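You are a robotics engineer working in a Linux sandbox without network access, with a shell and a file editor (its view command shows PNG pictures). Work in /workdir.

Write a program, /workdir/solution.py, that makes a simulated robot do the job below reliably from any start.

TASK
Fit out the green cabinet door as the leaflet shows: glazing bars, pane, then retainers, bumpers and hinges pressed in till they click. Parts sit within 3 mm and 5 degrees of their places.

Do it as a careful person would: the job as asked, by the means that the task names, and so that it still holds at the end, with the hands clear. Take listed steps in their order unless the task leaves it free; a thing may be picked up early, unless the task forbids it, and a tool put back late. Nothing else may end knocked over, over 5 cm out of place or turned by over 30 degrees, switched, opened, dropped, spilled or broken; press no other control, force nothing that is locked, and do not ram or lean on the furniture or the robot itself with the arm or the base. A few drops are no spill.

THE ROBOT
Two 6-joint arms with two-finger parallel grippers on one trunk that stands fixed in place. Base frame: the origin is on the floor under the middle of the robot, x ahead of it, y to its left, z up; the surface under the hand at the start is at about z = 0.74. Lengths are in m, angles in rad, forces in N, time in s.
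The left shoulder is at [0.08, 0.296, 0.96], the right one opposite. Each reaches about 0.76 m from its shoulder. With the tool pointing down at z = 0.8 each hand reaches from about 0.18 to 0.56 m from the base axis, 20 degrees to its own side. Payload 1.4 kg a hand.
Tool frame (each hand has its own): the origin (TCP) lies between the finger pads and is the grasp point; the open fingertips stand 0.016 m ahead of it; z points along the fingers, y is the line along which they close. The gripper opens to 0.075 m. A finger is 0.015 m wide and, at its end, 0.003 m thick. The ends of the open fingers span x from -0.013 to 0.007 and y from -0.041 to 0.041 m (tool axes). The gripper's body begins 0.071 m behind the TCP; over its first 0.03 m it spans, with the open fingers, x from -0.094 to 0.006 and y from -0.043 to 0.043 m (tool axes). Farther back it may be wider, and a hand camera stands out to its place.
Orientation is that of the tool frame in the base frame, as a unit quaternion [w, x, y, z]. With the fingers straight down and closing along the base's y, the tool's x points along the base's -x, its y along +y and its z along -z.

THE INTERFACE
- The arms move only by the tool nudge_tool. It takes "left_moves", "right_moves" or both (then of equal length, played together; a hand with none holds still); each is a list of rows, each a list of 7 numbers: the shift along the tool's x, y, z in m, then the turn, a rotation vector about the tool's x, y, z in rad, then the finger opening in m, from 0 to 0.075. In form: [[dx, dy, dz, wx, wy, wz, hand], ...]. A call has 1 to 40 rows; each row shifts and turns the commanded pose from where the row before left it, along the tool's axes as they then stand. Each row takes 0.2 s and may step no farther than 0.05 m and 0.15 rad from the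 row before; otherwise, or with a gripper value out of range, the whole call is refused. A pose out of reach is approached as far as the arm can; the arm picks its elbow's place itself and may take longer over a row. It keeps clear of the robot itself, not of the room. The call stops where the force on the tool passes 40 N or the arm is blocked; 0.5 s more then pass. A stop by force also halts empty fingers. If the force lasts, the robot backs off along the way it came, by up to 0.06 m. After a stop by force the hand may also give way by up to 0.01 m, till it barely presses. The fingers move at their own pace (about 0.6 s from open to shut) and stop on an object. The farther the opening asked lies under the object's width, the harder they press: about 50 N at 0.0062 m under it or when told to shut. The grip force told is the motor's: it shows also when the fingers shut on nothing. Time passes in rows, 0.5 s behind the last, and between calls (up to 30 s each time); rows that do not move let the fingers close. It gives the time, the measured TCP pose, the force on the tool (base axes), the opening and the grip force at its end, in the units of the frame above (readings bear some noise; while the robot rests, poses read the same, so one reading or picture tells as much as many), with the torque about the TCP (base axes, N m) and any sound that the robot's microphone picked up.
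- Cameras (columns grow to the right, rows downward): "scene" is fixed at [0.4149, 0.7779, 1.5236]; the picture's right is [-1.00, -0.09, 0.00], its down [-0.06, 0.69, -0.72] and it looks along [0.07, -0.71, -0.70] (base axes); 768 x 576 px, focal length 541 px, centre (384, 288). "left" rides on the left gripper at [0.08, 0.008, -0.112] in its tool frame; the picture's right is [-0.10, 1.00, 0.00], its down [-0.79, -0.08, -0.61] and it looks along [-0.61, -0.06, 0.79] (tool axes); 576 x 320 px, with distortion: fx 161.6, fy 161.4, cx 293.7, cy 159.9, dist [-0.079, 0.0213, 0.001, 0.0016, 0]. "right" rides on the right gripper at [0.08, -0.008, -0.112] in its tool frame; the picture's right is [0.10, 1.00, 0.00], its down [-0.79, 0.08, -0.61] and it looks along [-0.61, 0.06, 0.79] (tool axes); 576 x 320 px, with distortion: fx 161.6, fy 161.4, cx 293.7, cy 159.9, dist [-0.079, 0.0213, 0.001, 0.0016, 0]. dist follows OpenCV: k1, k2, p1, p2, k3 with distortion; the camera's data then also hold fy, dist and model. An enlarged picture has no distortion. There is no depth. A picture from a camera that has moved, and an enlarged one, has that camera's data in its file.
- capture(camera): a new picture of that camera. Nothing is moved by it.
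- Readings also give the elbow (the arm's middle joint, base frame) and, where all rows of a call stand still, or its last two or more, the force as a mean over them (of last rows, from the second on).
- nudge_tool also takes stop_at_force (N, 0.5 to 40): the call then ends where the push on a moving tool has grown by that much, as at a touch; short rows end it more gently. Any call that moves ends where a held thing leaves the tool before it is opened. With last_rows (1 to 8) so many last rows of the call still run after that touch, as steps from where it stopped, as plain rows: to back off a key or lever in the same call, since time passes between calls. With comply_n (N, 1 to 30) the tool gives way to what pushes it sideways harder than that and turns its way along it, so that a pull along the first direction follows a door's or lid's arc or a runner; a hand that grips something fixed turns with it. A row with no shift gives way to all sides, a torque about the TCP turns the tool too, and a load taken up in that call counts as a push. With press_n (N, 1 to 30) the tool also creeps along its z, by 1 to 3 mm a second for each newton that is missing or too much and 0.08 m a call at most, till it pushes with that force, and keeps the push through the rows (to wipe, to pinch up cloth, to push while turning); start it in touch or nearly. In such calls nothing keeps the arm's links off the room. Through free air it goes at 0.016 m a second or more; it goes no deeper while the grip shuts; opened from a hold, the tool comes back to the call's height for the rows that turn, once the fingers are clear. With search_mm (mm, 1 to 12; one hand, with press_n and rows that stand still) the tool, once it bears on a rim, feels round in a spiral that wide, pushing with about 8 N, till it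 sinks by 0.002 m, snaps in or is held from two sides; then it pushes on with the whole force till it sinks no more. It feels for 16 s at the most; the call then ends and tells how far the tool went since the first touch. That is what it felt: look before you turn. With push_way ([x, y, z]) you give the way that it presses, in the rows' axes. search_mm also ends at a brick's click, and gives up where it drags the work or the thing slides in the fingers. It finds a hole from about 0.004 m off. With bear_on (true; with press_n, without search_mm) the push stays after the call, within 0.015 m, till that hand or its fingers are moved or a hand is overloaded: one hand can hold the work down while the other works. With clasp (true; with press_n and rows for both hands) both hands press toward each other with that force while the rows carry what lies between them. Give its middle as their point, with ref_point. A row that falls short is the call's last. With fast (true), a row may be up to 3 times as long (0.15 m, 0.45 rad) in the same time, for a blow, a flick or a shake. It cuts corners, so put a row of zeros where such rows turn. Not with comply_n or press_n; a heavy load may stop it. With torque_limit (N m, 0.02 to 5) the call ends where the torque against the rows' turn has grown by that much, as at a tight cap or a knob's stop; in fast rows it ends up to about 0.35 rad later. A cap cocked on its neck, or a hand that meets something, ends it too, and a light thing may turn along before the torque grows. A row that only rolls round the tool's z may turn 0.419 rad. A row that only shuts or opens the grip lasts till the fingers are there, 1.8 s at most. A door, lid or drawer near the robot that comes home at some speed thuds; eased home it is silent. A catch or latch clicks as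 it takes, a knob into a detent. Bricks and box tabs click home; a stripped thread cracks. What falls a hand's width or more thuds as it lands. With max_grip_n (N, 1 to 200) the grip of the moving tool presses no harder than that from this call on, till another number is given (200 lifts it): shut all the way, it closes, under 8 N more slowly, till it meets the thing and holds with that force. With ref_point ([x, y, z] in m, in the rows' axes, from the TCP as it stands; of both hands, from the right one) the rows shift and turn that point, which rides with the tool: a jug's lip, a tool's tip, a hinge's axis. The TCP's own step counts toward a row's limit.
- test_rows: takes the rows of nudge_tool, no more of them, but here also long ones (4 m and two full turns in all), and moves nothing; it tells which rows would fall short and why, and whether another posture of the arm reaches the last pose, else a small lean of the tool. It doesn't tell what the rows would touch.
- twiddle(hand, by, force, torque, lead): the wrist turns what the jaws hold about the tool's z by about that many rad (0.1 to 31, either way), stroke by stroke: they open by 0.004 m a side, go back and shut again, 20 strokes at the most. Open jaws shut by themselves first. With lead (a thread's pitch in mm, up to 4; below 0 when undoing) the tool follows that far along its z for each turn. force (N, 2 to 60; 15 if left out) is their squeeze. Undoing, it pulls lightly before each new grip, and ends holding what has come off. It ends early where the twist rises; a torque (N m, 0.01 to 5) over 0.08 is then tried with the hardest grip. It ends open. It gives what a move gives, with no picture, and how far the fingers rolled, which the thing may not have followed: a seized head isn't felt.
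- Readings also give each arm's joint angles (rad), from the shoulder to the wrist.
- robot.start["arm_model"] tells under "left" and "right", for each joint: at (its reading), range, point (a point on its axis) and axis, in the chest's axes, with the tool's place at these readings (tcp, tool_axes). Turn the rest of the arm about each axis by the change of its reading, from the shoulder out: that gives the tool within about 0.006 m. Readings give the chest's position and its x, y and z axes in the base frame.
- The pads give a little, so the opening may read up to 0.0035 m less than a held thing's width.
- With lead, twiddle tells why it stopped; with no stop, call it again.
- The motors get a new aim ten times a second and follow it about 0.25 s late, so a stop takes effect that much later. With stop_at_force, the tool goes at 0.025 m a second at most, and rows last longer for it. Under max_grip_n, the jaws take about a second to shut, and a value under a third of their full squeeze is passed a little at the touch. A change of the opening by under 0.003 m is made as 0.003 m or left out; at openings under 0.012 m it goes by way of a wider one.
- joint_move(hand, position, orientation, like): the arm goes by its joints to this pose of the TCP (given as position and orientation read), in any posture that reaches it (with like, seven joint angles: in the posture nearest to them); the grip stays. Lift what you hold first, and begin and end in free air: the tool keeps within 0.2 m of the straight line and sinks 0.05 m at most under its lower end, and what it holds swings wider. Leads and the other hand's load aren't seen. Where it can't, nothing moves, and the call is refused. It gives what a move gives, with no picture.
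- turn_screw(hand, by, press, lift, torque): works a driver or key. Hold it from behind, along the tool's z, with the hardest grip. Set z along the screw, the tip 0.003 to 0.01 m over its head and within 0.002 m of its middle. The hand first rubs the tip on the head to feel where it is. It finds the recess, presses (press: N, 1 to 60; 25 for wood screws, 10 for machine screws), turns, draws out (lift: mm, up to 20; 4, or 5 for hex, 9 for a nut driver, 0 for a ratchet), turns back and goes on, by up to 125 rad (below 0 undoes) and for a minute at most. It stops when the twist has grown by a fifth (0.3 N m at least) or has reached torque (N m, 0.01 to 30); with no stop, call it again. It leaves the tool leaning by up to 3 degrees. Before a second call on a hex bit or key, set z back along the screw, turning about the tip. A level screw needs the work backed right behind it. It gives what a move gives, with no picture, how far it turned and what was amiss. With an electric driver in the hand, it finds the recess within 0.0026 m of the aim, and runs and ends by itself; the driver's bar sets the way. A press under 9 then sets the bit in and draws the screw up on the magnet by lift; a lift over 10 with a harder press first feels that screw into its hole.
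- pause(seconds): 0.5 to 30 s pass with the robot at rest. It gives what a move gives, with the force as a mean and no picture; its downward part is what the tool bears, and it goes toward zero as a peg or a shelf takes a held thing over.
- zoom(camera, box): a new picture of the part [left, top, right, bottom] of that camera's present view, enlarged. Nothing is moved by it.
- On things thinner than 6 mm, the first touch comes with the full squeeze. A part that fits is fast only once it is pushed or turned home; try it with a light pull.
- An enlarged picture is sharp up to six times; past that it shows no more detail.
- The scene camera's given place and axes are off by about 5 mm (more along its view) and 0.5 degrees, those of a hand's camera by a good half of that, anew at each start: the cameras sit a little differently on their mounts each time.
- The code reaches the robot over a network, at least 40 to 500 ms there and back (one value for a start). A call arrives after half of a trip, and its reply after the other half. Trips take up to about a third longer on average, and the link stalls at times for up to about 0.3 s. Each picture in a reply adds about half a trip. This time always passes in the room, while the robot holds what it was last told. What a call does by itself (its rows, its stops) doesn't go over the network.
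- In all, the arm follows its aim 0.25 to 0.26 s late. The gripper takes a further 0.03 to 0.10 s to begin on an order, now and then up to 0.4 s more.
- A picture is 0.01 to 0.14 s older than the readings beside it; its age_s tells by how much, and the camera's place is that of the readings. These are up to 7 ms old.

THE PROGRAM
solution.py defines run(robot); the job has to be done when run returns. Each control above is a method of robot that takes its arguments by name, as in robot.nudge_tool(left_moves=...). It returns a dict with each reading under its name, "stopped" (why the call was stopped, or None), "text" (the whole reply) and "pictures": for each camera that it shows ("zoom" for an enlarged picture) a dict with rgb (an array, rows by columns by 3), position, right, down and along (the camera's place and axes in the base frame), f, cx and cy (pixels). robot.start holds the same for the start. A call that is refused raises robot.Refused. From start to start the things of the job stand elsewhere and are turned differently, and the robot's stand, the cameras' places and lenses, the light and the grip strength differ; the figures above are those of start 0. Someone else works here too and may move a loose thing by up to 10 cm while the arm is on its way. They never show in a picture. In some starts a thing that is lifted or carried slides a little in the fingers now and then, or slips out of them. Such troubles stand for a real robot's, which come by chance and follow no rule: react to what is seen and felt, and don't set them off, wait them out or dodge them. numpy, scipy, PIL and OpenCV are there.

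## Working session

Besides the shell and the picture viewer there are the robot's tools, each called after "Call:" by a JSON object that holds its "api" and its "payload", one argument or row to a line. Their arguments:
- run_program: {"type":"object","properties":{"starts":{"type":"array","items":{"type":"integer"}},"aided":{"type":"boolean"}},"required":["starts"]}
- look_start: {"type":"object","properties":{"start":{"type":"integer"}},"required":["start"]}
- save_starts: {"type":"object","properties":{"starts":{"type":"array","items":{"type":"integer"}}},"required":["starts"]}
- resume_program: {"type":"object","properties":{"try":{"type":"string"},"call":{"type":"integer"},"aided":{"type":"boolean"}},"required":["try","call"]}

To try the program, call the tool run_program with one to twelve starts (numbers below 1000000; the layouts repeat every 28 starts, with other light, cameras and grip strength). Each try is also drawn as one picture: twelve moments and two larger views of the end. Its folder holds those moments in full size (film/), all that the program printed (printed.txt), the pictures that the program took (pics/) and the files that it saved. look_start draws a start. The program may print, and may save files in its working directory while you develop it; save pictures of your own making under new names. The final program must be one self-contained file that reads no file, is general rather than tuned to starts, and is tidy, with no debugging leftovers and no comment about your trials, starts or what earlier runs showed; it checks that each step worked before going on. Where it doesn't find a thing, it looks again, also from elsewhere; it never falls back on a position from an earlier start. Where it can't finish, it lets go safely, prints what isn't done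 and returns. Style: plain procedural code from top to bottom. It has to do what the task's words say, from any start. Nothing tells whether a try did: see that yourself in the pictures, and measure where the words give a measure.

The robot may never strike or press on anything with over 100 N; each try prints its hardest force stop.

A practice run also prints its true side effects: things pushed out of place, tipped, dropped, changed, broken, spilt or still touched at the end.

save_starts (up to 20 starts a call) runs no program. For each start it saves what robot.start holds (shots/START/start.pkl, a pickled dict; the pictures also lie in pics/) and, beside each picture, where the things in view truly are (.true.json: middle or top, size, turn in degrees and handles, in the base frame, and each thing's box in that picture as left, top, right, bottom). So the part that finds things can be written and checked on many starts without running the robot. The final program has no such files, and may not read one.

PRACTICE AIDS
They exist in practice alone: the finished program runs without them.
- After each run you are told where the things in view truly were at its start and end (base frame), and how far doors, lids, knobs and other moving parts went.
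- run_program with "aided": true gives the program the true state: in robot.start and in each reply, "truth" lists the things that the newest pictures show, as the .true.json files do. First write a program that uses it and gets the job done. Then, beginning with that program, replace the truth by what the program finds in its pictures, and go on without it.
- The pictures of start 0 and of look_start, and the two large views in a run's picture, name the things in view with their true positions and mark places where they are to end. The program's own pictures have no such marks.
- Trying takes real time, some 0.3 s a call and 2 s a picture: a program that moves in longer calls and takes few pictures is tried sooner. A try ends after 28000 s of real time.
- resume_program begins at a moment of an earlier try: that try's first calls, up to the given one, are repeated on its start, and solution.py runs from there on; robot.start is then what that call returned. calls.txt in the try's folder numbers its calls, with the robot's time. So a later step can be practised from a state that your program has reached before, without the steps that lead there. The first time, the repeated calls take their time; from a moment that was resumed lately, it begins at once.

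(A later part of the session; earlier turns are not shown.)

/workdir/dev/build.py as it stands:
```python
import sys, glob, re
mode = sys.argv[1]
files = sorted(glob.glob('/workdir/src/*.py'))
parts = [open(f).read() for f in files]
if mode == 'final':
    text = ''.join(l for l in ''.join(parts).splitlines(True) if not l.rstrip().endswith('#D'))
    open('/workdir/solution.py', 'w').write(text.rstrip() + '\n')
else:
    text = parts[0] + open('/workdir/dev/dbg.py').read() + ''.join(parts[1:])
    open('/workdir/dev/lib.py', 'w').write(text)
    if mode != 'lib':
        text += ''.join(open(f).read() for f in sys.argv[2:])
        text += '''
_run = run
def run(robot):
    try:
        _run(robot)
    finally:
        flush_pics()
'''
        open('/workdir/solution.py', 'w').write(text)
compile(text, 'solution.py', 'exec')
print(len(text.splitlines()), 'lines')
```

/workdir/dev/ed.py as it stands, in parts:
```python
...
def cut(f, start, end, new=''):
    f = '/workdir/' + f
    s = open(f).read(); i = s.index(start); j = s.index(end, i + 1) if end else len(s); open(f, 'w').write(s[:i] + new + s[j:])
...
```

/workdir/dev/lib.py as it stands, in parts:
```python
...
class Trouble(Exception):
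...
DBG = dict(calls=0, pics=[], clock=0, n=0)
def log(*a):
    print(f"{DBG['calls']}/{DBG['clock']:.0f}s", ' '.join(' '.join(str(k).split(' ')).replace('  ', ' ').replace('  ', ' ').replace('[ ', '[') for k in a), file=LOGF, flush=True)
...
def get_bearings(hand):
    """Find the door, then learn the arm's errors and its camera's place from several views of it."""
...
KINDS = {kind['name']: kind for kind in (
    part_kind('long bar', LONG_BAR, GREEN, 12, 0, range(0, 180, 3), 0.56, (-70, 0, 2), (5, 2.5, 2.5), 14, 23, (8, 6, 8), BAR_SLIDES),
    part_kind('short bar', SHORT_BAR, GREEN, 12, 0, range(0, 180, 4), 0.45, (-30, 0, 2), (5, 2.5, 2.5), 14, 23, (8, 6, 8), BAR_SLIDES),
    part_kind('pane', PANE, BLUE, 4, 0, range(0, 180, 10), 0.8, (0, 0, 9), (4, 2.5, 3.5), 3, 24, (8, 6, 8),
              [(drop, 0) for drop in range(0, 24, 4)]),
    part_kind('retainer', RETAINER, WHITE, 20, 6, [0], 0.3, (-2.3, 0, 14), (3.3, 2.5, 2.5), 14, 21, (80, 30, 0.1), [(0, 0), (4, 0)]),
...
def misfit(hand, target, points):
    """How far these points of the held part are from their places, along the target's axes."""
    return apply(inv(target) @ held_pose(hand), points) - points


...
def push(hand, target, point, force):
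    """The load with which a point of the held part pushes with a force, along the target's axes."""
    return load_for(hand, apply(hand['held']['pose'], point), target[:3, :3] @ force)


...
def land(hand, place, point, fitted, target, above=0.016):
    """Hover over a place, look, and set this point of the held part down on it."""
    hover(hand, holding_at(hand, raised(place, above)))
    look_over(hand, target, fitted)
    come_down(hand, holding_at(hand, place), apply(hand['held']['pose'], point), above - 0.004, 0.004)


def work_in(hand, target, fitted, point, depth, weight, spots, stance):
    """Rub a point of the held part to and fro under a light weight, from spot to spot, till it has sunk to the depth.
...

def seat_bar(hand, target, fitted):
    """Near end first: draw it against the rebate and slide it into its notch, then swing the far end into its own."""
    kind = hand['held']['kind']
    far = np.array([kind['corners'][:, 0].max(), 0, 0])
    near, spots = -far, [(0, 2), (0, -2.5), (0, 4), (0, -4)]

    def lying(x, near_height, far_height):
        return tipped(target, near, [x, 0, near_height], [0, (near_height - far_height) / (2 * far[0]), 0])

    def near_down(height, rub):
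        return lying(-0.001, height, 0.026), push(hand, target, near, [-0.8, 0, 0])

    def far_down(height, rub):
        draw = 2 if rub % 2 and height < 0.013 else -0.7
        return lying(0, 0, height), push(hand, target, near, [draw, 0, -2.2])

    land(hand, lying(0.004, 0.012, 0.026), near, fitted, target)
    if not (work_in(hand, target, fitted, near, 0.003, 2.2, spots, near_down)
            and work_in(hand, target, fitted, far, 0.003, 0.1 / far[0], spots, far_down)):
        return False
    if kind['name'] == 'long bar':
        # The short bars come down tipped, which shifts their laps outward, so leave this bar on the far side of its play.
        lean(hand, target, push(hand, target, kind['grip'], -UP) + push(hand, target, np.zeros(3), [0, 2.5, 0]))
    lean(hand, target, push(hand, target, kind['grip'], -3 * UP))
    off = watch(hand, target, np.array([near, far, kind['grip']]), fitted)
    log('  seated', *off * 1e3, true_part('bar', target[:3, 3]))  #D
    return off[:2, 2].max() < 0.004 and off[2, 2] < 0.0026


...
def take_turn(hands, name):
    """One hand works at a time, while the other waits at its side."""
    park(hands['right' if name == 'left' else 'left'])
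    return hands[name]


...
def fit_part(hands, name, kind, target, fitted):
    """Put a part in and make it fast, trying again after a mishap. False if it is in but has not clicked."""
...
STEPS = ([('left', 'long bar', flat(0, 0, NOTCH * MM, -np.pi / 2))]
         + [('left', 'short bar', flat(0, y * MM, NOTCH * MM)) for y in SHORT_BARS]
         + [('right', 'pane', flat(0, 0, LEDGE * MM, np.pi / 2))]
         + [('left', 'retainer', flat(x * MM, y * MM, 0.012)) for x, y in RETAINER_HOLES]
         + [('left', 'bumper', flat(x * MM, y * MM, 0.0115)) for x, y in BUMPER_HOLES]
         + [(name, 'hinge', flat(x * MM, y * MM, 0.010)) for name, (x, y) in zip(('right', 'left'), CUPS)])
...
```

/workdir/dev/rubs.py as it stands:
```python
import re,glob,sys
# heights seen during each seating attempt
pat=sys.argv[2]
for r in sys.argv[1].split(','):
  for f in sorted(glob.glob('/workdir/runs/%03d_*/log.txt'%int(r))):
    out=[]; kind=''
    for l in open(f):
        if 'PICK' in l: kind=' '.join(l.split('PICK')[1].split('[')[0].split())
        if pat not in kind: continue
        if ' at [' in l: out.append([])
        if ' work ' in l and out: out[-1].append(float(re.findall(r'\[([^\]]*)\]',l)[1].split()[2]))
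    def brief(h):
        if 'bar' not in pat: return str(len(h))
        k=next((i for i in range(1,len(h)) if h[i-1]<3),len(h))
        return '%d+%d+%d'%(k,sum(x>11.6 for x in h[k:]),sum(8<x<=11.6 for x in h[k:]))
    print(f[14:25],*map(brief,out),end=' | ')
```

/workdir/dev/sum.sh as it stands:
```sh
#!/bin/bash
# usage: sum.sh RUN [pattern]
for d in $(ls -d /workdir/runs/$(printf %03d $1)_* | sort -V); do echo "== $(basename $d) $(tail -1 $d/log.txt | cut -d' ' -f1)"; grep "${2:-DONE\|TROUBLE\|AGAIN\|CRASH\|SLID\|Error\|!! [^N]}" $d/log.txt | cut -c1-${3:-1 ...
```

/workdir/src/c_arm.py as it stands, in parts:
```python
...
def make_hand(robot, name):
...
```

```bash
cd /workdir; awk -F/ '$1>=115 && $1<=175' runs/031_start39/log.txt | grep "work\|  at " | cut -c1-100 | head -24; echo;  awk -F/ '$1>=355 && $1<=404' runs/031_start38/log.txt | grep "work\|  at " | cut -c1-100; grep CHECKPOINT runs/031_start38/log.txt | head -6
```

```text
124/173s  at [0.4 6. 28.6 17.3 -66.6 -7.7] truth 0 -35 39 y-90 t4 est [-0. -35.1 39.6] 4
127/179s  work [0. 0.] [7.7 -4.3 9.4] 7 -45 28 y-90 t6
129/181s  work [0. 0.] [8.2 -2.1 2.7] 7 -42 25 y-89 t8
130/181s  work [0. 0.] [6.5 0.6 26. ] 7 -42 25 y-89 t8
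132/183s  work [0. 0.] [6.5 1.3 28.2] 7 -41 25 y-89 t10
134/185s  work [-0. -0.7] [6.6 1. 29.1] 7 -41 25 y-89 t10
136/187s  work [-0. -1.] [6.6 0.5 29.2] 6 -42 25 y-89 t10
138/189s  work [-0. -1.2] [6.5 0.5 29.8] 6 -42 25 y-89 t11
140/192s  work [-0. -1.5] [6.5 0.1 29.8] 6 -42 25 y-90 t11
142/194s  work [-0. -1.7] [6.4 0. 30.5] 6 -42 25 y-89 t11
144/196s  work [-0. -2.] [6.2 -1.9 30.8] 6 -43 25 y-90 t11
146/198s  work [-0. 0.7] [6.2 3.5 30.7] 6 -40 25 y-88 t12
148/200s  work [-0. -0.7] [6.3 1.9 30.6] 6 -41 25 y-89 t11
150/202s  work [-0. -1.] [6.3 0.5 30.6] 6 -41 25 y-89 t11
152/204s  work [-0. -1.2] [6.4 0.2 30.8] 6 -42 25 y-89 t12
154/206s  work [-0. -1.5] [6.1 0.3 30.8] 6 -42 25 y-89 t12
156/208s  work [-0. -1.7] [6.1 0.3 30.9] 6 -42 25 y-89 t12
158/210s  work [-0. -2.] [6.4 -0.4 31.7] 6 -42 26 y-90 t12
160/213s  work [-0. 0.7] [6.1 5.3 31.2] 6 -39 25 y-88 t12
162/215s  work [-0. -0.7] [6.1 2. 31.1] 6 -40 26 y-89 t12
164/217s  work [-0. -1.] [6.1 1.8 30.9] 6 -40 25 y-89 t12
166/219s  work [-0. -1.2] [6.3 1.9 30.9] 6 -40 25 y-89 t11
168/221s  work [-0. -1.5] [6.3 1.4 31. ] 6 -41 26 y-89 t11
173/226s  at [3.8 -4.8 36. -16.7 -97. -2.7] truth 2 -45 47 y-90 t5 est [3.3 -45.7 47. ] 6

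355/431s  at [0.4 1.4 32.5 -4.8 -80.5 -4.9] truth -1 44 45 y-90 t6 est [-0.1 42.4 43.5] 5
359/437s  work [0. 0.] [6.8 -2.8 10.5] 5 40 30 y-90 t7
361/439s  work [0. 0.] [7.7 -1.7 3.2] 6 42 26 y-89 t9
363/441s  work [0. 0.] [8.4 -1.5 2.4] 6 42 29 y-89 t11
364/441s  work [0. 0.] [5.8 0.4 31.3] 6 42 29 y-89 t11
366/444s  work [0. 0.] [5.6 1.6 31.8] 6 43 27 y-89 t13
368/446s  work [-0. -0.7] [3.8 0.8 30.6] 4 43 26 y-90 t13
370/448s  work [-0. -1.] [3.6 -0.6 31.1] 4 42 27 y-90 t12
372/450s  work [-0. -1.2] [3.5 -0.5 31.2] 4 42 27 y-90 t13
374/452s  work [-0. -1.5] [3.5 -0.7 31.3] 4 42 27 y-90 t13
376/454s  work [-0. -1.7] [3.4 -1.5 31.8] 3 41 27 y-90 t13
378/456s  work [-0. 0.7] [3.5 3.2 32.1] 4 44 28 y-88 t13
380/458s  work [-0. -0.7] [3.3 -0.1 32.5] 3 42 28 y-90 t13
382/460s  work [-0. -1.] [3.3 -0.2 32.6] 3 42 28 y-90 t13
384/463s  work [-0. -1.2] [3.3 -0.2 32.7] 3 42 28 y-90 t13
386/465s  work [-0. -1.5] [3.2 -0.5 32.8] 3 42 28 y-90 t13
388/467s  work [-0. -1.7] [3.2 -0.6 33.2] 3 42 28 y-90 t13
390/469s  work [-0. -2.] [3.1 -1.8 33.5] 3 41 28 y-90 t13
392/471s  work [-0. 0.7] [3. 3. 34.4] 3 44 29 y-89 t14
394/473s  work [-0. 1.] [2.9 3.6 34.7] 3 44 29 y-88 t14
396/475s  work [-0. 1.2] [2.9 3.6 34.8] 3 44 29 y-89 t14
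398/477s  work [-0. 1.5] [2.9 4.4 35.2] 3 45 29 y-88 t14
400/480s  work [-0. -0.7] [2.7 1.4 35.4] 3 43 29 y-89 t14
402/482s  work [-0. -1.] [2.6 0.9 35.8] 3 43 30 y-90 t14
68/101s CHECKPOINT carried0 68
101/138s CHECKPOINT done1 101
120/170s CHECKPOINT carried1 120
164/218s CHECKPOINT done2 164
182/244s CHECKPOINT carried2 182
436/532s CHECKPOINT carried2 436
```

```bash
cd /workdir; cat > dev/landx.py <<'E'
import re,glob,sys,numpy as np
np.set_printoptions(precision=1,suppress=True,linewidth=200)
for pat in ('long bar','short bar'):
  v=[]
  for r in sys.argv[1].split(','):
    for f in sorted(glob.glob('/workdir/runs/%03d_*/log.txt'%int(r))):
        kind='';first=False
        for l in open(f):
            if 'PICK' in l: kind=' '.join(l.split('PICK')[1].split('[')[0].split())
            if pat not in kind: continue
            if ' at [' in l: first=True
            if ' work ' in l and first:
                first=False; v.append([float(x) for x in re.findall(r'\[([^\]]*)\]',l)[1].split()])
  v=np.array(v); print(pat,len(v),'mean',v.mean(0),'sd',v.std(0)); print(np.sort(v[:,0])); print(np.sort(v[:,1]))
E
python3 dev/landx.py 27,30,31
```

```text
long bar 30 mean [ 4.   1.9 11.6] sd [1.  1.3 1.4]
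[1.7 1.9 2.8 2.8 2.8 3.  3.  3.2 3.5 3.5 3.7 3.8 3.9 3.9 4.  4.1 4.1 4.2 4.2 4.2 4.5 4.6 4.6 4.8 4.9 5.  5.2 5.4 5.7 5.8]
[-1.1 -0.8 -0.4  0.   0.6  0.6  0.9  1.5  1.5  1.6  1.6  1.7  1.9  2.   2.1  2.1  2.1  2.1  2.2  2.3  2.4  2.5  2.5  2.5  2.9  3.1  3.2  3.5  3.5  5. ]
short bar 80 mean [ 5.3 -1.8 11.6] sd [1.2 1.2 1.8]
[2.2 3.2 3.2 3.4 3.4 3.5 3.6 3.6 3.8 3.8 3.9 4.1 4.1 4.1 4.2 4.3 4.3 4.4 4.4 4.4 4.4 4.5 4.5 4.5 4.6 4.6 4.6 4.6 4.7 4.7 4.8 4.9 4.9 5.  5.  5.  5.1 5.1 5.1 5.1 5.2 5.2 5.3 5.3 5.4 5.5 5.7 5.8 5.8
 5.8 5.9 5.9 5.9 6.  6.  6.  6.  6.1 6.1 6.1 6.1 6.2 6.2 6.3 6.3 6.4 6.5 6.5 6.6 6.7 6.7 6.7 6.8 6.9 6.9 7.1 7.2 7.5 7.7 8.1]
[-4.3 -4.3 -4.3 -3.9 -3.8 -3.4 -3.2 -3.2 -3.2 -3.1 -3.1 -3.1 -3.  -3.  -2.8 -2.8 -2.8 -2.7 -2.6 -2.6 -2.5 -2.5 -2.4 -2.4 -2.4 -2.4 -2.4 -2.4 -2.3 -2.3 -2.2 -2.2 -2.1 -2.  -2.  -2.  -2.  -1.9 -1.9
 -1.9 -1.8 -1.8 -1.7 -1.7 -1.7 -1.7 -1.6 -1.6 -1.5 -1.5 -1.5 -1.4 -1.4 -1.4 -1.4 -1.3 -1.3 -1.3 -1.3 -1.2 -1.1 -1.1 -1.1 -1.1 -0.8 -0.8 -0.7 -0.6 -0.6 -0.5 -0.3 -0.2 -0.2 -0.2  0.2  0.5  0.6  0.9
  1.   1.5]
```

```bash
cd /workdir; cat > dev/nearx.py <<'E'
import re,glob,sys,numpy as np
np.set_printoptions(precision=1,suppress=True,linewidth=200)
for pat in ('long bar','short bar'):
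  res=[]
  for r in sys.argv[1].split(','):
    for f in sorted(glob.glob('/workdir/runs/%03d_*/log.txt'%int(r))):
        kind='';cur=None
        for l in open(f):
            if 'PICK' in l: kind=' '.join(l.split('PICK')[1].split('[')[0].split())
            if pat not in kind: continue
            if ' at [' in l: cur=dict(h=[],ok=True,f=f[14:25]); res.append(cur)
            if ' work ' in l and cur: cur['h'].append([float(x) for x in re.findall(r'\[([^\]]*)\]',l)[1].split()])
            if 'AGAIN' in l and cur: cur['ok']=False
  print(pat)
  for ok in (True,False):
    o=[]
    for c in res:
        if c['ok']!=ok: continue
        h=np.array(c['h']); k=next((i for i in range(len(h)) if h[i,2]<3),None)
        o.append('--' if k is None else '%.1f'%h[k,0] if ok else '%.1f>%s'%(h[k,0],h[-1]))
    print(ok,' '.join(sorted(o)))
E
python3 dev/nearx.py 27,30,31 | fold -w 220
```

```text
long bar
True -0.1 -0.1 -0.3 0.0 0.1 0.1 0.1 0.2 0.2 0.2 0.2 0.2 0.2 0.2 0.3 0.4 0.4 0.4 0.5 0.5 0.7 0.7 0.8 1.0 1.0 1.3 1.4 1.4 1.5 1.7
False 
short bar
True -0.0 -0.3 0.0 0.2 0.2 0.4 0.4 0.5 0.5 0.5 0.5 0.5 0.6 0.7 0.7 0.7 0.7 0.7 0.7 0.7 0.8 0.8 0.8 0.8 0.9 0.9 0.9 0.9 0.9 0.9 0.9 0.9 0.9 0.9 1.0 1.0 1.0 1.0 1.0 1.0 1.0 1.1 1.1 1.1 1.1 1.2 1.2 1.2 1.3 1.3 1.3 1.4 1.4 1
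.5 1.5 1.5 1.6 1.8 1.9 2.0
False -- -0.1>[-0.5 -0.3  7. ] -1.2>[-1.3 -2.   6.1] 0.2>[-0.1 -0.5 10.7] 0.4>[ 0.1 -1.2  9. ] 0.5>[-0.3  0.4  8.5] 0.6>[ 0.3  0.8 10.3] 0.9>[ 0.2 -0.2  9.2] 0.9>[ 0.4 -0.3 10.3] 0.9>[ 0.4 -0.8 11.2] 1.0>[ 0.7  0.1 10.4]
 1.1>[ 0.6  0.4 10.4] 1.1>[ 0.7 -0.2 10.2] 1.2>[ 1.1 -0.9 10.4] 1.3>[ 0.9 -0.9  9.9] 1.4>[-0.2  0.5  5.5] 1.5>[ 0.7 -0.4  9.9] 2.1>[-0.2 -0.5 20.6] 8.2>[ 6.3  1.4 31. ] 8.4>[ 2.6  0.9 35.8]
```

```bash
cd /workdir/dev; cat > /tmp/p.py <<'E'
from ed import *
cut(G if 'def seat_bar' in open(G).read() else F, "    def far_down(height, rub):", "    if kind['name'] == 'long bar':", '''    def far_down(height, rub):
        if kind['name'] == 'long bar' or height > 0.0115:
            return lying(0, 0, height), push(hand, target, near, [-0.7, 0, -2.2])
        # Tipped, a short bar may catch on the long bar, so level it and feel along its length.
        return lying(0, min(height, 0.012 - height), height), push(hand, target, near, [3.5 * (-1) ** rub * (rub > 0), 0, -1.3])

    land(hand, lying(0.0028, 0.012, 0.026), near, fitted, target)
    if not (work_in(hand, target, fitted, near, 0.003, 2.2, spots, near_down) and misfit(hand, target, near)[0] < 0.004
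            and work_in(hand, target, fitted, far, 0.003, 0.1 / far[0], spots, far_down)):
        return False
''')
E
cat ed.py; PYTHONPATH=. python3 /tmp/p.py; grep -n "def seat_bar" -A32 ../src/*.py | cut -d- -f3- | cut -c1-150 | tail -26
cat > e20.py <<'E'

def run(robot):
    hands = DBG['hands'] = {name: make_hand(robot, name) for name in ('left', 'right')}
    fitted = []
    get_bearings(take_turn(hands, 'left'))
    for name, part, target in STEPS[:3]:
        fit_part(hands, name, KINDS[part], target, fitted)
E
cd ..; python3 dev/build.py dev dev/e20.py
```

```text
def sub(f, a, b):
    f = '/workdir/' + f
    s = open(f).read(); assert s.count(a) == 1, (f, a, s.count(a)); open(f, 'w').write(s.replace(a, b))
def cut(f, start, end, new=''):
    f = '/workdir/' + f
    s = open(f).read(); i = s.index(start); j = s.index(end, i + 1) if end else len(s); open(f, 'w').write(s[:i] + new + s[j:])
B,C,D,E,F,G,H=['src/%s.py'%n for n in ('b_shapes','c_arm','d_see','e_look','f_pick','g_fit','h_run')]
        return tipped(target, near, [x, 0, near_height], [0, (near_height - far_height) / (2 * far[0]), 0])

    def near_down(height, rub):
        return lying(-0.001, height, 0.026), push(hand, target, near, [-0.8, 0, 0])

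    def far_down(height, rub):
        draw = 2 if rub % 2 and height < 0.013 else -0.7
        return lying(0, 0, height), push(hand, target, near, [draw, 0, -2.2])

    land(hand, lying(0.004, 0.012, 0.026), near, fitted, target)
    if not (work_in(hand, target, fitted, near, 0.003, 2.2, spots, near_down)
            and work_in(hand, target, fitted, far, 0.003, 0.1 / far[0], spots, far_down)):
        return False
    if kind['name'] == 'long bar':
        # The short bars come down tipped, which shifts their laps outward, so leave this bar on the far side of its play.
        lean(hand, target, push(hand, target, kind['grip'], -UP) + push(hand, target, np.zeros(3), [0, 2.5, 0]))
    lean(hand, target, push(hand, target, kind['grip'], -3 * UP))
    off = watch(hand, target, np.array([near, far, kind['grip']]), fitted)
    log('  seated', *off * 1e3, true_part('bar', target[:3, 3]))  #D
    return off[:2, 2].max() < 0.004 and off[2, 2] < 0.0026


def seat_pane(hand, target, fitted):
    """One corner first: draw it into the rebate's corner, then lower the rest."""
    corners = np.array([[-129, 79, 0], [-129, -79, 0], [129, 79, 0], [129, -79, 0]]) * MM
    inward, tip = np.array([-1, 1, 0]), np.array([-0.04, -0.025, 0])
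1456 linesTraceback (most recent call last):
  File "/tmp/p.py", line 2, in <module>
    cut(G if 'def seat_bar' in open(G).read() else F, "    def far_down(height, rub):", "    if kind['name'] == 'long bar':", '''    def far_down(height, rub):
                               ~~~~^^^
FileNotFoundError: [Errno 2] No such file or directory: 'src/g_fit.py'
```

```bash
cd /workdir/dev; sed -i "s/G if 'def seat_bar' in open(G).read() else F/G/" /tmp/p.py; PYTHONPATH=. python3 /tmp/p.py; grep -n "0.0028" ../src/*.py | cut -c1-120; cd ..; python3 dev/build.py dev dev/e20.py
```

```text
../src/g_fit.py:94:    land(hand, lying(0.0028, 0.012, 0.026), near, fitted, target)
1458 lines
```

Call:
{"api": "run_program", "payload": {
  "starts": [38,33,35,39,46,16,4,11,19,1],
  "aided": true
}}

```text
start 38: the program ran to its end; ended at 274 s after 218 calls; force stops 0; side effects: none; picture: runs/032_start38/film.png
truly, at the start (base frame, m): long glazing bar middle [0.493, 0.182, 0.746], turned -3.0 degrees; short glazing bar middle [0.604, 0.236, 0.746], turned -94.0 degrees; short glazing bar middle [0.517, 0.291, 0.746], turned -96.0 degrees; clear pane middle [0.465, -0.407, 0.757], turned -1.0 degrees; glass retainer middle [0.388, 0.432, 0.758], turned -107.0 degrees; glass retainer middle [0.438, 0.416, 0.758], turned -107.0 degrees; glass retainer middle [0.487, 0.401, 0.758], turned -107.0 degrees; glass retainer middle [0.374, 0.386, 0.758], turned -107.0 degrees; stem bumper middle [0.424, 0.37, 0.757], turned -107.0 degrees; stem bumper middle [0.474, 0.355, 0.757], turned -107.0 degrees; cup hinge middle [0.726, 0.227, 0.78], turned -107.0 degrees; cup hinge middle [0.594, 0.411, 0.78], turned -72.0 degrees; fittings block middle [0.431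, 0.393, 0.748], turned -107.0 degrees; green door frame middle [0.535, -0.05, 0.751], turned -90.0 degrees
truly, at the end (base frame, m): long glazing bar middle [0.534, -0.049, 0.751], turned -90.0 degrees; short glazing bar middle [0.534, -0.008, 0.751], turned -90.0 degrees; short glazing bar middle [0.534, -0.091, 0.751], turned -90.0 degrees; clear pane middle [0.465, -0.407, 0.757], turned -1.0 degrees; glass retainer middle [0.388, 0.432, 0.758], turned -107.0 degrees; glass retainer middle [0.438, 0.416, 0.758], turned -107.0 degrees; glass retainer middle [0.487, 0.401, 0.758], turned -107.0 degrees; glass retainer middle [0.374, 0.386, 0.758], turned -107.0 degrees; stem bumper middle [0.424, 0.37, 0.757], turned -107.0 degrees; stem bumper middle [0.474, 0.355, 0.757], turned -107.0 degrees; cup hinge middle [0.726, 0.227, 0.78], turned -107.0 degrees; cup hinge middle [0.594, 0.411, 0.78], turned -72.0 degrees; green door frame middle [0.534, -0.05, 0.751], turned -90.0 degrees; leaflet middle [0.84, -0.082, 0.873], turned -97.0 degrees; fittings block middle [0.431, 0.393, 0.748], turned -107.0 degrees

start 33: the program ran to its end; ended at 338 s after 217 calls; force stops 0; side effects: none; picture: runs/032_start33/film.png
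truly, at the start (base frame, m): long glazing bar middle [0.462, 0.194, 0.746], turned -3.0 degrees; short glazing bar middle [0.443, 0.243, 0.746], turned -97.0 degrees; short glazing bar middle [0.49, 0.284, 0.746], turned -91.0 degrees; clear pane middle [0.577, -0.406, 0.757], turned -28.0 degrees; glass retainer middle [0.423, 0.384, 0.758], turned -65.0 degrees; glass retainer middle [0.47, 0.406, 0.758], turned -65.0 degrees; glass retainer middle [0.517, 0.428, 0.758], turned -65.0 degrees; glass retainer middle [0.443, 0.341, 0.758], turned -65.0 degrees; stem bumper middle [0.49, 0.363, 0.757], turned -65.0 degrees; stem bumper middle [0.537, 0.385, 0.757], turned -65.0 degrees; cup hinge middle [0.614, 0.26, 0.78], turned -97.0 degrees; cup hinge middle [0.608, 0.401, 0.78], turned -83.0 degrees; green door frame middle [0.535, -0.05, 0.751], turned -90.0 degrees; fittings block middle [0.48, 0.384, 0.748], turned -65.0 degrees
truly, at the end (base frame, m): long glazing bar middle [0.534, -0.049, 0.751], turned -90.0 degrees; short glazing bar middle [0.534, -0.091, 0.751], turned -90.0 degrees; short glazing bar middle [0.535, -0.009, 0.751], turned -90.0 degrees; clear pane middle [0.577, -0.406, 0.757], turned -28.0 degrees; glass retainer middle [0.423, 0.384, 0.758], turned -65.0 degrees; glass retainer middle [0.47, 0.406, 0.758], turned -65.0 degrees; glass retainer middle [0.517, 0.428, 0.758], turned -65.0 degrees; glass retainer middle [0.443, 0.341, 0.758], turned -65.0 degrees; stem bumper middle [0.49, 0.363, 0.757], turned -65.0 degrees; stem bumper middle [0.537, 0.385, 0.757], turned -65.0 degrees; cup hinge middle [0.614, 0.26, 0.78], turned -97.0 degrees; cup hinge middle [0.608, 0.401, 0.78], turned -83.0 degrees; green door frame middle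 [0.534, -0.049, 0.751], turned -90.0 degrees; leaflet middle [0.875, -0.126, 0.873], turned -95.0 degrees; fittings block middle [0.48, 0.384, 0.748], turned -65.0 degrees

start 35: the program ran to its end; ended at 306 s after 184 calls; force stops 0; side effects: none; picture: runs/032_start35/film.png
truly, at the start (base frame, m): long glazing bar middle [0.498, 0.176, 0.746], turned 2.0 degrees; short glazing bar middle [0.507, 0.228, 0.746], turned -77.0 degrees; short glazing bar middle [0.47, 0.292, 0.746], turned -87.0 degrees; clear pane middle [0.653, -0.369, 0.757], turned 16.0 degrees; glass retainer middle [0.351, 0.417, 0.758], turned -101.0 degrees; glass retainer middle [0.402, 0.407, 0.758], turned -101.0 degrees; glass retainer middle [0.453, 0.397, 0.758], turned -101.0 degrees; glass retainer middle [0.342, 0.37, 0.758], turned -101.0 degrees; stem bumper middle [0.393, 0.36, 0.757], turned -101.0 degrees; stem bumper middle [0.444, 0.35, 0.757], turned -101.0 degrees; cup hinge middle [0.684, 0.263, 0.78], turned -68.0 degrees; cup hinge middle [0.681, 0.395, 0.78], turned -78.0 degrees; fittings block middle [0.397, 0.383, 0.748], turned -101.0 degrees; green door frame middle [0.535, -0.05, 0.751], turned -90.0 degrees
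truly, at the end (base frame, m): long glazing bar middle [0.534, -0.05, 0.751], turned -90.0 degrees; short glazing bar middle [0.535, -0.009, 0.751], turned -90.0 degrees; short glazing bar middle [0.534, -0.091, 0.751], turned -90.0 degrees; clear pane middle [0.653, -0.369, 0.757], turned 16.0 degrees; glass retainer middle [0.351, 0.417, 0.758], turned -101.0 degrees; glass retainer middle [0.402, 0.407, 0.758], turned -101.0 degrees; glass retainer middle [0.453, 0.397, 0.758], turned -101.0 degrees; glass retainer middle [0.342, 0.37, 0.758], turned -101.0 degrees; stem bumper middle [0.393, 0.36, 0.757], turned -101.0 degrees; stem bumper middle [0.444, 0.35, 0.757], turned -101.0 degrees; cup hinge middle [0.684, 0.263, 0.78], turned -68.0 degrees; cup hinge middle [0.681, 0.395, 0.78], turned -78.0 degrees; green door frame middle [0.534, -0.05, 0.751], turned -90.0 degrees; leaflet middle [0.882, 0.008, 0.873], turned -85.0 degrees; fittings block middle [0.397, 0.383, 0.748], turned -101.0 degrees

start 39: the program ran to its end; ended at 270 s after 217 calls; force stops 0; side effects: none; picture: runs/032_start39/film.png
truly, at the start (base frame, m): long glazing bar middle [0.409, 0.208, 0.746], turned 2.0 degrees; short glazing bar middle [0.546, 0.169, 0.746], turned -88.0 degrees; short glazing bar middle [0.474, 0.291, 0.746], turned -101.0 degrees; clear pane middle [0.496, -0.365, 0.757], turned 14.0 degrees; glass retainer middle [0.414, 0.412, 0.758], turned -89.0 degrees; glass retainer middle [0.466, 0.413, 0.758], turned -89.0 degrees; glass retainer middle [0.518, 0.413, 0.758], turned -89.0 degrees; glass retainer middle [0.415, 0.364, 0.758], turned -89.0 degrees; stem bumper middle [0.467, 0.365, 0.757], turned -89.0 degrees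; stem bumper middle [0.518, 0.365, 0.757], turned -89.0 degrees; cup hinge middle [0.653, 0.265, 0.78], turned -96.0 degrees; cup hinge middle [0.662, 0.363, 0.78], turned -123.0 degrees; fittings block middle [0.466, 0.389, 0.748], turned -89.0 degrees; green door frame middle [0.535, -0.05, 0.751], turned -90.0 degrees
truly, at the end (base frame, m): long glazing bar middle [0.535, -0.049, 0.751], turned -90.0 degrees; short glazing bar middle [0.535, -0.008, 0.751], turned -90.0 degrees; short glazing bar middle [0.535, -0.091, 0.751], turned -90.0 degrees; clear pane middle [0.496, -0.365, 0.757], turned 14.0 degrees; glass retainer middle [0.414, 0.412, 0.758], turned -89.0 degrees; glass retainer middle [0.466, 0.413, 0.758], turned -89.0 degrees; glass retainer middle [0.518, 0.413, 0.758], turned -89.0 degrees; glass retainer middle [0.415, 0.364, 0.758], turned -89.0 degrees; stem bumper middle [0.467, 0.365, 0.757], turned -89.0 degrees; stem bumper middle [0.518, 0.365, 0.757], turned -89.0 degrees; cup hinge middle [0.653, 0.265, 0.78], turned -96.0 degrees; cup hinge middle [0.662, 0.363, 0.78], turned -123.0 degrees; green door frame middle [0.535, -0.05, 0.751], turned -90.0 degrees; leaflet middle [0.846, -0.104, 0.873], turned -86.0 degrees; fittings block middle [0.466, 0.389, 0.748], turned -89.0 degrees

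start 46: the program ran to its end; ended at 256 s after 195 calls; force stops 0; side effects: none; picture: runs/032_start46/film.png
truly, at the start (base frame, m): long glazing bar middle [0.48, 0.181, 0.746], turned 4.0 degrees; short glazing bar middle [0.465, 0.231, 0.746], turned -94.0 degrees; short glazing bar middle [0.439, 0.272, 0.746], turned -87.0 degrees; clear pane middle [0.596, -0.376, 0.757], turned 21.0 degrees; glass retainer middle [0.426, 0.412, 0.758], turned -104.0 degrees; glass retainer middle [0.476, 0.4, 0.758], turned -104.0 degrees; glass retainer middle [0.527, 0.388, 0.758], turned -104.0 degrees; glass retainer middle [0.414, 0.366, 0.758], turned -104.0 degrees; stem bumper middle [0.465, 0.353, 0.757], turned -104.0 degrees; stem bumper middle [0.515, 0.341, 0.757], turned -104.0 degrees; cup hinge middle [0.61, 0.251, 0.78], turned -86.0 degrees; cup hinge middle [0.689, 0.256, 0.78], turned -100.0 degrees; green door frame middle [0.535, -0.05, 0.751], turned -90.0 degrees; fittings block middle [0.471, 0.377, 0.748], turned -104.0 degrees
truly, at the end (base frame, m): long glazing bar middle [0.535, -0.049, 0.751], turned -90.0 degrees; short glazing bar middle [0.535, -0.008, 0.751], turned -90.0 degrees; short glazing bar middle [0.535, -0.091, 0.751], turned -90.0 degrees; clear pane middle [0.596, -0.376, 0.757], turned 21.0 degrees; glass retainer middle [0.426, 0.412, 0.758], turned -104.0 degrees; glass retainer middle [0.476, 0.4, 0.758], turned -104.0 degrees; glass retainer middle [0.527, 0.388, 0.758], turned -104.0 degrees; glass retainer middle [0.414, 0.366, 0.758], turned -104.0 degrees; stem bumper middle [0.465, 0.353, 0.757], turned -104.0 degrees; stem bumper middle [0.515, 0.341, 0.757], turned -104.0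 degrees; cup hinge middle [0.61, 0.251, 0.78], turned -86.0 degrees; cup hinge middle [0.689, 0.256, 0.78], turned -100.0 degrees; green door frame middle [0.535, -0.049, 0.751], turned -90.0 degrees; leaflet middle [0.846, 0.014, 0.873], turned -90.0 degrees; fittings block middle [0.471, 0.377, 0.748], turned -104.0 degrees

start 16: the program ran to its end; ended at 274 s after 214 calls; force stops 0; side effects: none; picture: runs/032_start16/film.png
truly, at the start (base frame, m): long glazing bar middle [0.534, 0.185, 0.746], turned -6.0 degrees; short glazing bar middle [0.496, 0.246, 0.746], turned -81.0 degrees; short glazing bar middle [0.478, 0.299, 0.746], turned -93.0 degrees; clear pane middle [0.588, -0.392, 0.757], turned -17.0 degrees; glass retainer middle [0.371, 0.402, 0.758], turned -63.0 degrees; glass retainer middle [0.417, 0.425, 0.758], turned -63.0 degrees; glass retainer middle [0.464, 0.448, 0.758], turned -63.0 degrees; glass retainer middle [0.392, 0.359, 0.758], turned -63.0 degrees; stem bumper middle [0.439, 0.382, 0.757], turned -63.0 degrees; stem bumper middle [0.485, 0.405, 0.757], turned -63.0 degrees; cup hinge middle [0.641, 0.257, 0.78], turned -101.0 degrees; cup hinge middle [0.732, 0.331, 0.78], turned -96.0 degrees; fittings block middle [0.428, 0.403, 0.748], turned -63.0 degrees; green door frame middle [0.535, -0.05, 0.751], turned -90.0 degrees
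truly, at the end (base frame, m): long glazing bar middle [0.535, -0.049, 0.751], turned -90.0 degrees; short glazing bar middle [0.534, -0.008, 0.751], turned -90.0 degrees; short glazing bar middle [0.535, -0.091, 0.751], turned -90.0 degrees; clear pane middle [0.588, -0.392, 0.757], turned -17.0 degrees; glass retainer middle [0.371, 0.402, 0.758], turned -63.0 degrees; glass retainer middle [0.417, 0.425, 0.758], turned -63.0 degrees; glass retainer middle [0.464, 0.448, 0.758], turned -63.0 degrees; glass retainer middle [0.392, 0.359, 0.758], turned -63.0 degrees; stem bumper middle [0.439, 0.382, 0.757], turned -63.0 degrees; stem bumper middle [0.485, 0.405, 0.757], turned -63.0 degrees; cup hinge middle [0.641, 0.257, 0.78], turned -101.0 degrees; cup hinge middle [0.732, 0.331, 0.78], turned -96.0 degrees; green door frame middle [0.535, -0.05, 0.751], turned -90.0 degrees; leaflet middle [0.831, -0.029, 0.873], turned -92.0 degrees; fittings block middle [0.428, 0.403, 0.748], turned -63.0 degrees

start 4: the program ran to its end; ended at 250 s after 189 calls; force stops 0; side effects: none; picture: runs/032_start4/film.png
truly, at the start (base frame, m): long glazing bar middle [0.538, 0.189, 0.746], turned 1.0 degrees; short glazing bar middle [0.502, 0.253, 0.746], turned -86.0 degrees; short glazing bar middle [0.483, 0.318, 0.746], turned -92.0 degrees; clear pane middle [0.459, -0.384, 0.757], turned 7.0 degrees; glass retainer middle [0.38, 0.436, 0.758], turned -99.0 degrees; glass retainer middle [0.432, 0.427, 0.758], turned -99.0 degrees; glass retainer middle [0.483, 0.419, 0.758], turned -99.0 degrees; glass retainer middle [0.373, 0.388, 0.758], turned -99.0 degrees; stem bumper middle [0.424, 0.38, 0.757], turned -99.0 degrees;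 stem bumper middle [0.475, 0.371, 0.757], turned -99.0 degrees; cup hinge middle [0.626, 0.266, 0.78], turned -77.0 degrees; cup hinge middle [0.672, 0.382, 0.78], turned -102.0 degrees; fittings block middle [0.428, 0.403, 0.748], turned -99.0 degrees; green door frame middle [0.535, -0.05, 0.751], turned -90.0 degrees
truly, at the end (base frame, m): long glazing bar middle [0.535, -0.049, 0.751], turned -90.0 degrees; short glazing bar middle [0.535, -0.009, 0.751], turned -90.0 degrees; short glazing bar middle [0.534, -0.091, 0.751], turned -90.0 degrees; clear pane middle [0.459, -0.384, 0.757], turned 7.0 degrees; glass retainer middle [0.38, 0.436, 0.758], turned -99.0 degrees; glass retainer middle [0.432, 0.427, 0.758], turned -99.0 degrees; glass retainer middle [0.483, 0.419, 0.758], turned -99.0 degrees; glass retainer middle [0.373, 0.388, 0.758], turned -99.0 degrees; stem bumper middle [0.424, 0.38, 0.757], turned -99.0 degrees; stem bumper middle [0.475, 0.371, 0.757], turned -99.0 degrees; cup hinge middle [0.626, 0.266, 0.78], turned -77.0 degrees; cup hinge middle [0.672, 0.382, 0.78], turned -102.0 degrees; green door frame middle [0.535, -0.05, 0.751], turned -90.0 degrees; leaflet middle [0.802, -0.13, 0.873], turned -91.0 degrees; fittings block middle [0.428, 0.403, 0.748], turned -99.0 degrees
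Trying again: the short bar is no longer where it was.

start 11: the program ran to its end; ended at 342 s after 216 calls; force stops 0; side effects: none; picture: runs/032_start11/film.png
truly, at the start (base frame, m): long glazing bar middle [0.409, 0.208, 0.746], turned 2.0 degrees; short glazing bar middle [0.546, 0.169, 0.746], turned -88.0 degrees; short glazing bar middle [0.474, 0.291, 0.746], turned -101.0 degrees; clear pane middle [0.496, -0.365, 0.757], turned 14.0 degrees; glass retainer middle [0.414, 0.412, 0.758], turned -89.0 degrees; glass retainer middle [0.466, 0.413, 0.758], turned -89.0 degrees; glass retainer middle [0.518, 0.413, 0.758], turned -89.0 degrees; glass retainer middle [0.415, 0.364, 0.758], turned -89.0 degrees; stem bumper middle [0.467, 0.365, 0.757], turned -89.0 degrees; stem bumper middle [0.518, 0.365, 0.757], turned -89.0 degrees; cup hinge middle [0.653, 0.265, 0.78], turned -96.0 degrees; cup hinge middle [0.662, 0.363, 0.78], turned -123.0 degrees; green door frame middle [0.535, -0.05, 0.751], turned -90.0 degrees; fittings block middle [0.466, 0.389, 0.748], turned -89.0 degrees
truly, at the end (base frame, m): long glazing bar middle [0.535, -0.05, 0.751], turned -90.0 degrees; short glazing bar middle [0.535, -0.008, 0.751], turned -90.0 degrees; short glazing bar middle [0.535, -0.091, 0.751], turned -90.0 degrees; clear pane middle [0.496, -0.365, 0.757], turned 14.0 degrees; glass retainer middle [0.414, 0.412, 0.758], turned -89.0 degrees; glass retainer middle [0.466, 0.413, 0.758], turned -89.0 degrees; glass retainer middle [0.518, 0.413, 0.758], turned -89.0 degrees; glass retainer middle [0.415, 0.364, 0.758], turned -89.0 degrees; stem bumper middle [0.467, 0.365, 0.757], turned -89.0 degrees; stem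 bumper middle [0.518, 0.365, 0.757], turned -89.0 degrees; cup hinge middle [0.653, 0.265, 0.78], turned -96.0 degrees; cup hinge middle [0.662, 0.363, 0.78], turned -123.0 degrees; green door frame middle [0.535, -0.05, 0.751], turned -90.0 degrees; leaflet middle [0.846, -0.104, 0.873], turned -86.0 degrees; fittings block middle [0.466, 0.389, 0.748], turned -89.0 degrees

start 19: the program ran to its end; ended at 280 s after 215 calls; force stops 0; side effects: none; picture: runs/032_start19/film.png
truly, at the start (base frame, m): long glazing bar middle [0.455, 0.178, 0.746], turned 5.0 degrees; short glazing bar middle [0.424, 0.249, 0.746], turned -82.0 degrees; short glazing bar middle [0.495, 0.289, 0.746], turned -90.0 degrees; clear pane middle [0.452, -0.371, 0.757], turned -23.0 degrees; glass retainer middle [0.351, 0.432, 0.758], turned -106.0 degrees; glass retainer middle [0.401, 0.418, 0.758], turned -106.0 degrees; glass retainer middle [0.452, 0.404, 0.758], turned -106.0 degrees; glass retainer middle [0.338, 0.386, 0.758], turned -106.0 degrees; stem bumper middle [0.389, 0.372, 0.757], turned -106.0 degrees; stem bumper middle [0.439, 0.358, 0.757], turned -106.0 degrees; cup hinge middle [0.695, 0.285, 0.78], turned -120.0 degrees; cup hinge middle [0.601, 0.349, 0.78], turned -66.0 degrees; fittings block middle [0.395, 0.395, 0.748], turned -106.0 degrees; green door frame middle [0.535, -0.05, 0.751], turned -90.0 degrees
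truly, at the end (base frame, m): long glazing bar middle [0.534, -0.049, 0.751], turned -90.0 degrees; short glazing bar middle [0.535, -0.09, 0.751], turned -90.0 degrees; short glazing bar middle [0.534, -0.008, 0.751], turned -90.0 degrees; clear pane middle [0.452, -0.371, 0.757], turned -23.0 degrees; glass retainer middle [0.351, 0.432, 0.758], turned -106.0 degrees; glass retainer middle [0.401, 0.418, 0.758], turned -106.0 degrees; glass retainer middle [0.452, 0.404, 0.758], turned -106.0 degrees; glass retainer middle [0.338, 0.386, 0.758], turned -106.0 degrees; stem bumper middle [0.389, 0.372, 0.757], turned -106.0 degrees; stem bumper middle [0.439, 0.358, 0.757], turned -106.0 degrees; cup hinge middle [0.695, 0.285, 0.78], turned -120.0 degrees; cup hinge middle [0.601, 0.349, 0.78], turned -66.0 degrees; green door frame middle [0.534, -0.049, 0.751], turned -90.0 degrees; leaflet middle [0.833, -0.168, 0.873], turned -93.0 degrees; fittings block middle [0.395, 0.395, 0.748], turned -106.0 degrees

start 1: the program ran to its end; ended at 319 s after 204 calls; force stops 0; side effects: none; picture: runs/032_start1/film.png
truly, at the start (base frame, m): long glazing bar middle [0.5, 0.211, 0.746], turned 0.0 degrees; short glazing bar middle [0.496, 0.253, 0.746], turned -88.0 degrees; short glazing bar middle [0.49, 0.169, 0.746], turned -93.0 degrees; clear pane middle [0.656, -0.392, 0.757], turned -19.0 degrees; glass retainer middle [0.373, 0.402, 0.758], turned -86.0 degrees; glass retainer middle [0.425, 0.406, 0.758], turned -86.0 degrees; glass retainer middle [0.477, 0.41, 0.758], turned -86.0 degrees; glass retainer middle [0.376, 0.354, 0.758], turned -86.0 degrees; stem bumper middle [0.428, 0.358, 0.757], turned -86.0 degrees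; stem bumper middle [0.48, 0.362, 0.757], turned -86.0 degrees; cup hinge middle [0.713, 0.276, 0.78], turned -88.0 degrees; cup hinge middle [0.638, 0.318, 0.78], turned -63.0 degrees; green door frame middle [0.535, -0.05, 0.751], turned -90.0 degrees; fittings block middle [0.426, 0.382, 0.748], turned -86.0 degrees
truly, at the end (base frame, m): long glazing bar middle [0.534, -0.049, 0.751], turned -90.0 degrees; short glazing bar middle [0.534, -0.008, 0.751], turned -90.0 degrees; short glazing bar middle [0.534, -0.09, 0.751], turned -90.0 degrees; clear pane middle [0.656, -0.392, 0.757], turned -19.0 degrees; glass retainer middle [0.373, 0.402, 0.758], turned -86.0 degrees; glass retainer middle [0.425, 0.406, 0.758], turned -86.0 degrees; glass retainer middle [0.477, 0.41, 0.758], turned -86.0 degrees; glass retainer middle [0.376, 0.354, 0.758], turned -86.0 degrees; stem bumper middle [0.428, 0.358, 0.757], turned -86.0 degrees; stem bumper middle [0.48, 0.362, 0.757], turned -86.0 degrees; cup hinge middle [0.713, 0.276, 0.78], turned -88.0 degrees; cup hinge middle [0.638, 0.318, 0.78], turned -63.0 degrees; green door frame middle [0.534, -0.049, 0.751], turned -90.0 degrees; leaflet middle [0.81, 0.0, 0.873], turned -85.0 degrees; fittings block middle [0.426, 0.382, 0.748], turned -86.0 degrees
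Trying again: a part slipped out of the left hand.
```

```bash
cd /workdir; python3 dev/rubs.py 32 "short bar" | fold -w 220; echo; python3 dev/nearx.py 32 | fold -w 220;  python3 dev/landx.py 32; dev/sum.sh 32 "TROUBLE\|AGAIN\|SLID [hpsl]\|thud\|force on\|CRASH" 170 | grep -v "^==" 
```

```text
032_start1/ 4+3+1 8+5+1 | 032_start11 6+5+1 6+5+2 | 032_start16 5+7+1 5+5+1 | 032_start19 9+5+1 6+7+1 | 032_start33 6+6+2 6+7+1 | 032_start35 2+4+1 5+6+0 | 032_start38 5+6+1 6+7+2 | 032_start39 5+4+3 5+4+2 | 032_start4/ 
4+4+1 5+4+0 | 032_start46 7+4+0 6+6+1 | 
long bar
True -0.0 -0.3 0.0 0.1 0.3 0.4 0.5 0.7 1.0 1.8
False 
short bar
True 0.4 0.5 0.6 0.6 0.7 0.7 0.7 0.8 0.9 0.9 1.0 1.0 1.1 1.1 1.1 1.1 1.1 1.3 1.3 1.3
False 
long bar 10 mean [ 2.7  1.9 11.8] sd [1.  1.7 1.9]
[1.1 1.4 1.4 2.7 2.9 2.9 3.1 3.3 3.8 4.1]
[-1.3  0.2  0.9  1.2  2.   2.2  2.7  2.8  3.5  5.2]
short bar 20 mean [ 3.5 -1.9 11.6] sd [1.2 1.1 0.8]
[1.  2.2 2.3 2.6 2.6 2.7 2.9 2.9 3.3 3.3 3.4 3.4 3.9 4.3 4.5 4.5 4.6 5.  5.4 6. ]
[-3.7 -3.6 -3.4 -3.  -2.7 -2.6 -2.6 -2.5 -2.  -1.9 -1.8 -1.6 -1.6 -1.5 -1.3 -1.1 -1.  -0.8 -0.5  0.9]
141/226s TROUBLE a part slipped out of the left hand ['0 1 11 y-90 t0', '-40 304 6 y-89 t0', '0 -41 11 y-90 t0']
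134/181s TROUBLE the short bar is no longer where it was ['-1 0 11 y-90 t0', '-82 344 6 y-87 t0', '-1 -41 11 y-90 t0']
```

```bash
cd /workdir; for f in $(grep -l "left the tool\|thud" runs/*/log.txt); do echo "== $f"; grep -B4 -A1 "left the tool\|thud" $f | cut -c1-170; done; cat dev/slides.py; python3 dev/slides.py 2>&1 | tail -40 | cut -c1-170
```

```text
== runs/018_start3/log.txt
399/663s  held 0.22 25 [0.3 0.5 0.2 -0.5 0.2 -0. ] slid 0.35 40 [1.5 0.5 1.5 -2.5 20.1 -0. ]
399/663s  at [0.3 -0.9 24.6 2.6 3. -4.2] truth 86 2 51 y-144 t7
401/670s  peg [3.3 -0. 13.3 5.9 -7.7 -0.9]
402/672s  peg [-2.2 -1.9 4.3 -6.9 8.3 1.7]
403/674s  !! stopped in row 5 (left hand): the held thing left the tool; the commanded pose is now the measured one []
403/674s  press 12 [-6. -2.8 -4.1 -9.9 15.1 -2.3]
--
468/793s AGAIN
471/795s  door 0.86 682 [0.1 0.5 -0.4 -1.5 0.1 0.3]
471/795s  held 0.13 15 [0.1 1. 0.1 -2.2 0.1 0. ] slid 0.27 29 [4.4 1.2 -0.9 -3.7 -63.3 0. ]
471/795s  at [4.1 0.3 20.4 -0.3 -16.4 -1.9] truth 88 -1 26 y-121 t3
475/802s  !! stopped in row 3 (left hand): the held thing left the tool; the commanded pose is now the measured one []
475/802s  peg [1.7 -1.2 19. -7.7 -4.6 -3.3]
== runs/027_start1/log.txt
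229/359s  part 0.99 319 [-42.7 305.5 -1.5] [-1.6 -0.5 -1.2 0.5 1.3 -2.5] 0.97
231/361s  part 0.98 249 [-43.7 305.5 -1. ] [-1. 0. 0.5 0.9 2.8 1.5] 0.97
232/364s  grasp miss [1.4 -0.2 0.2]
233/366s  width 0.0129 56.0 [-18. 0.3 31.2]
235/370s  !! stopped in row 5 (left hand): the held thing left the tool; the commanded pose is now the measured one []
235/370s TROUBLE the left arm was stopped ['-1 0 11 y-90 t0', '-69 284 6 y-96 t0', '-1 -41 11 y-90 t0']
== runs/031_start37/log.txt
551/893s  part 0.98 98 [98.1 311.6 -0.5] [3.3 1.3 -0.6 0. 1.6 14.1] 0.94
553/896s  part 0.98 120 [97.8 311. -1. ] [-0.2 -0.6 -0.5 -0.3 2.5 -0.4] 0.96
557/903s  grasp miss [2.8 1. 4.4]
558/904s  width 0.0173 59.3 [33. -1. 46.4]
560/908s  !! stopped in row 5 (left hand): the held thing left the tool; the commanded pose is now the measured one []
560/908s TROUBLE a part slipped out of the left hand ['187 293 18 y-94 t92', '161 426 40 y-110 t0']
== runs/032_start1/log.txt
133/212s  part 1.0 263 [-43.3 305.9 -0.9] [-2.7 0.1 -0.6 1. 1.8 -0.9] 0.96
135/215s  part 0.98 241 [-44. 305.9 -0.4] [-0.7 0. 0.5 1.2 2.8 1.7] 0.95
139/222s  grasp miss [-1.5 0.9 0.3]
140/224s  width 0.0129 56.7 [-20.6 -0.9 32.4]
141/226s  !! stopped in row 4 (left hand): the held thing left the tool; the commanded pose is now the measured one []
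141/226s TROUBLE a part slipped out of the left hand ['0 1 11 y-90 t0', '-40 304 6 y-89 t0', '0 -41 11 y-90 t0']
import re,glob,sys,numpy as np
for r in sys.argv[1].split(','):
  for f in sorted(glob.glob('/workdir/runs/%03d_*/log.txt'%int(r))):
    prev=''; seen=False
    for l in open(f):
        if 'PICK' in l: kind=' '.join(l.split('PICK')[1].split('[')[0].split()); seen=False
        if ' held ' in l: prev=l
        if 'SLID' in l: print(f[14:25],kind,'SLID',prev.strip()[:150])
        if (' up [' in l or ' at [' in l) and 'truth None' not in l:
            t=np.array(l.split('truth')[1].split()[:3],float); e=np.array(re.findall(r'\[([^\]]*)\]',l)[-1].split(),float)
            tilt=float(l.split('truth')[1].split()[4][1:]); et=float(l.split(']')[-1].split()[0])
            if (np.linalg.norm(e-t)>(12 if ' up [' in l else 4) or abs(tilt-et)>4) and not seen:
                seen=' at [' in l; print(f[14:25],kind,l.split()[0],l.split()[1],'err',(e-t).round(),'tilt',et,tilt,'shares',prev.split()[2],prev.split('slid')[1].split()[0])
Traceback (most recent call last):
  File "/workdir/dev/slides.py", line 2, in <module>
    for r in sys.argv[1].split(','):
             ~~~~~~~~^^^
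IndexError: list index out of range
```

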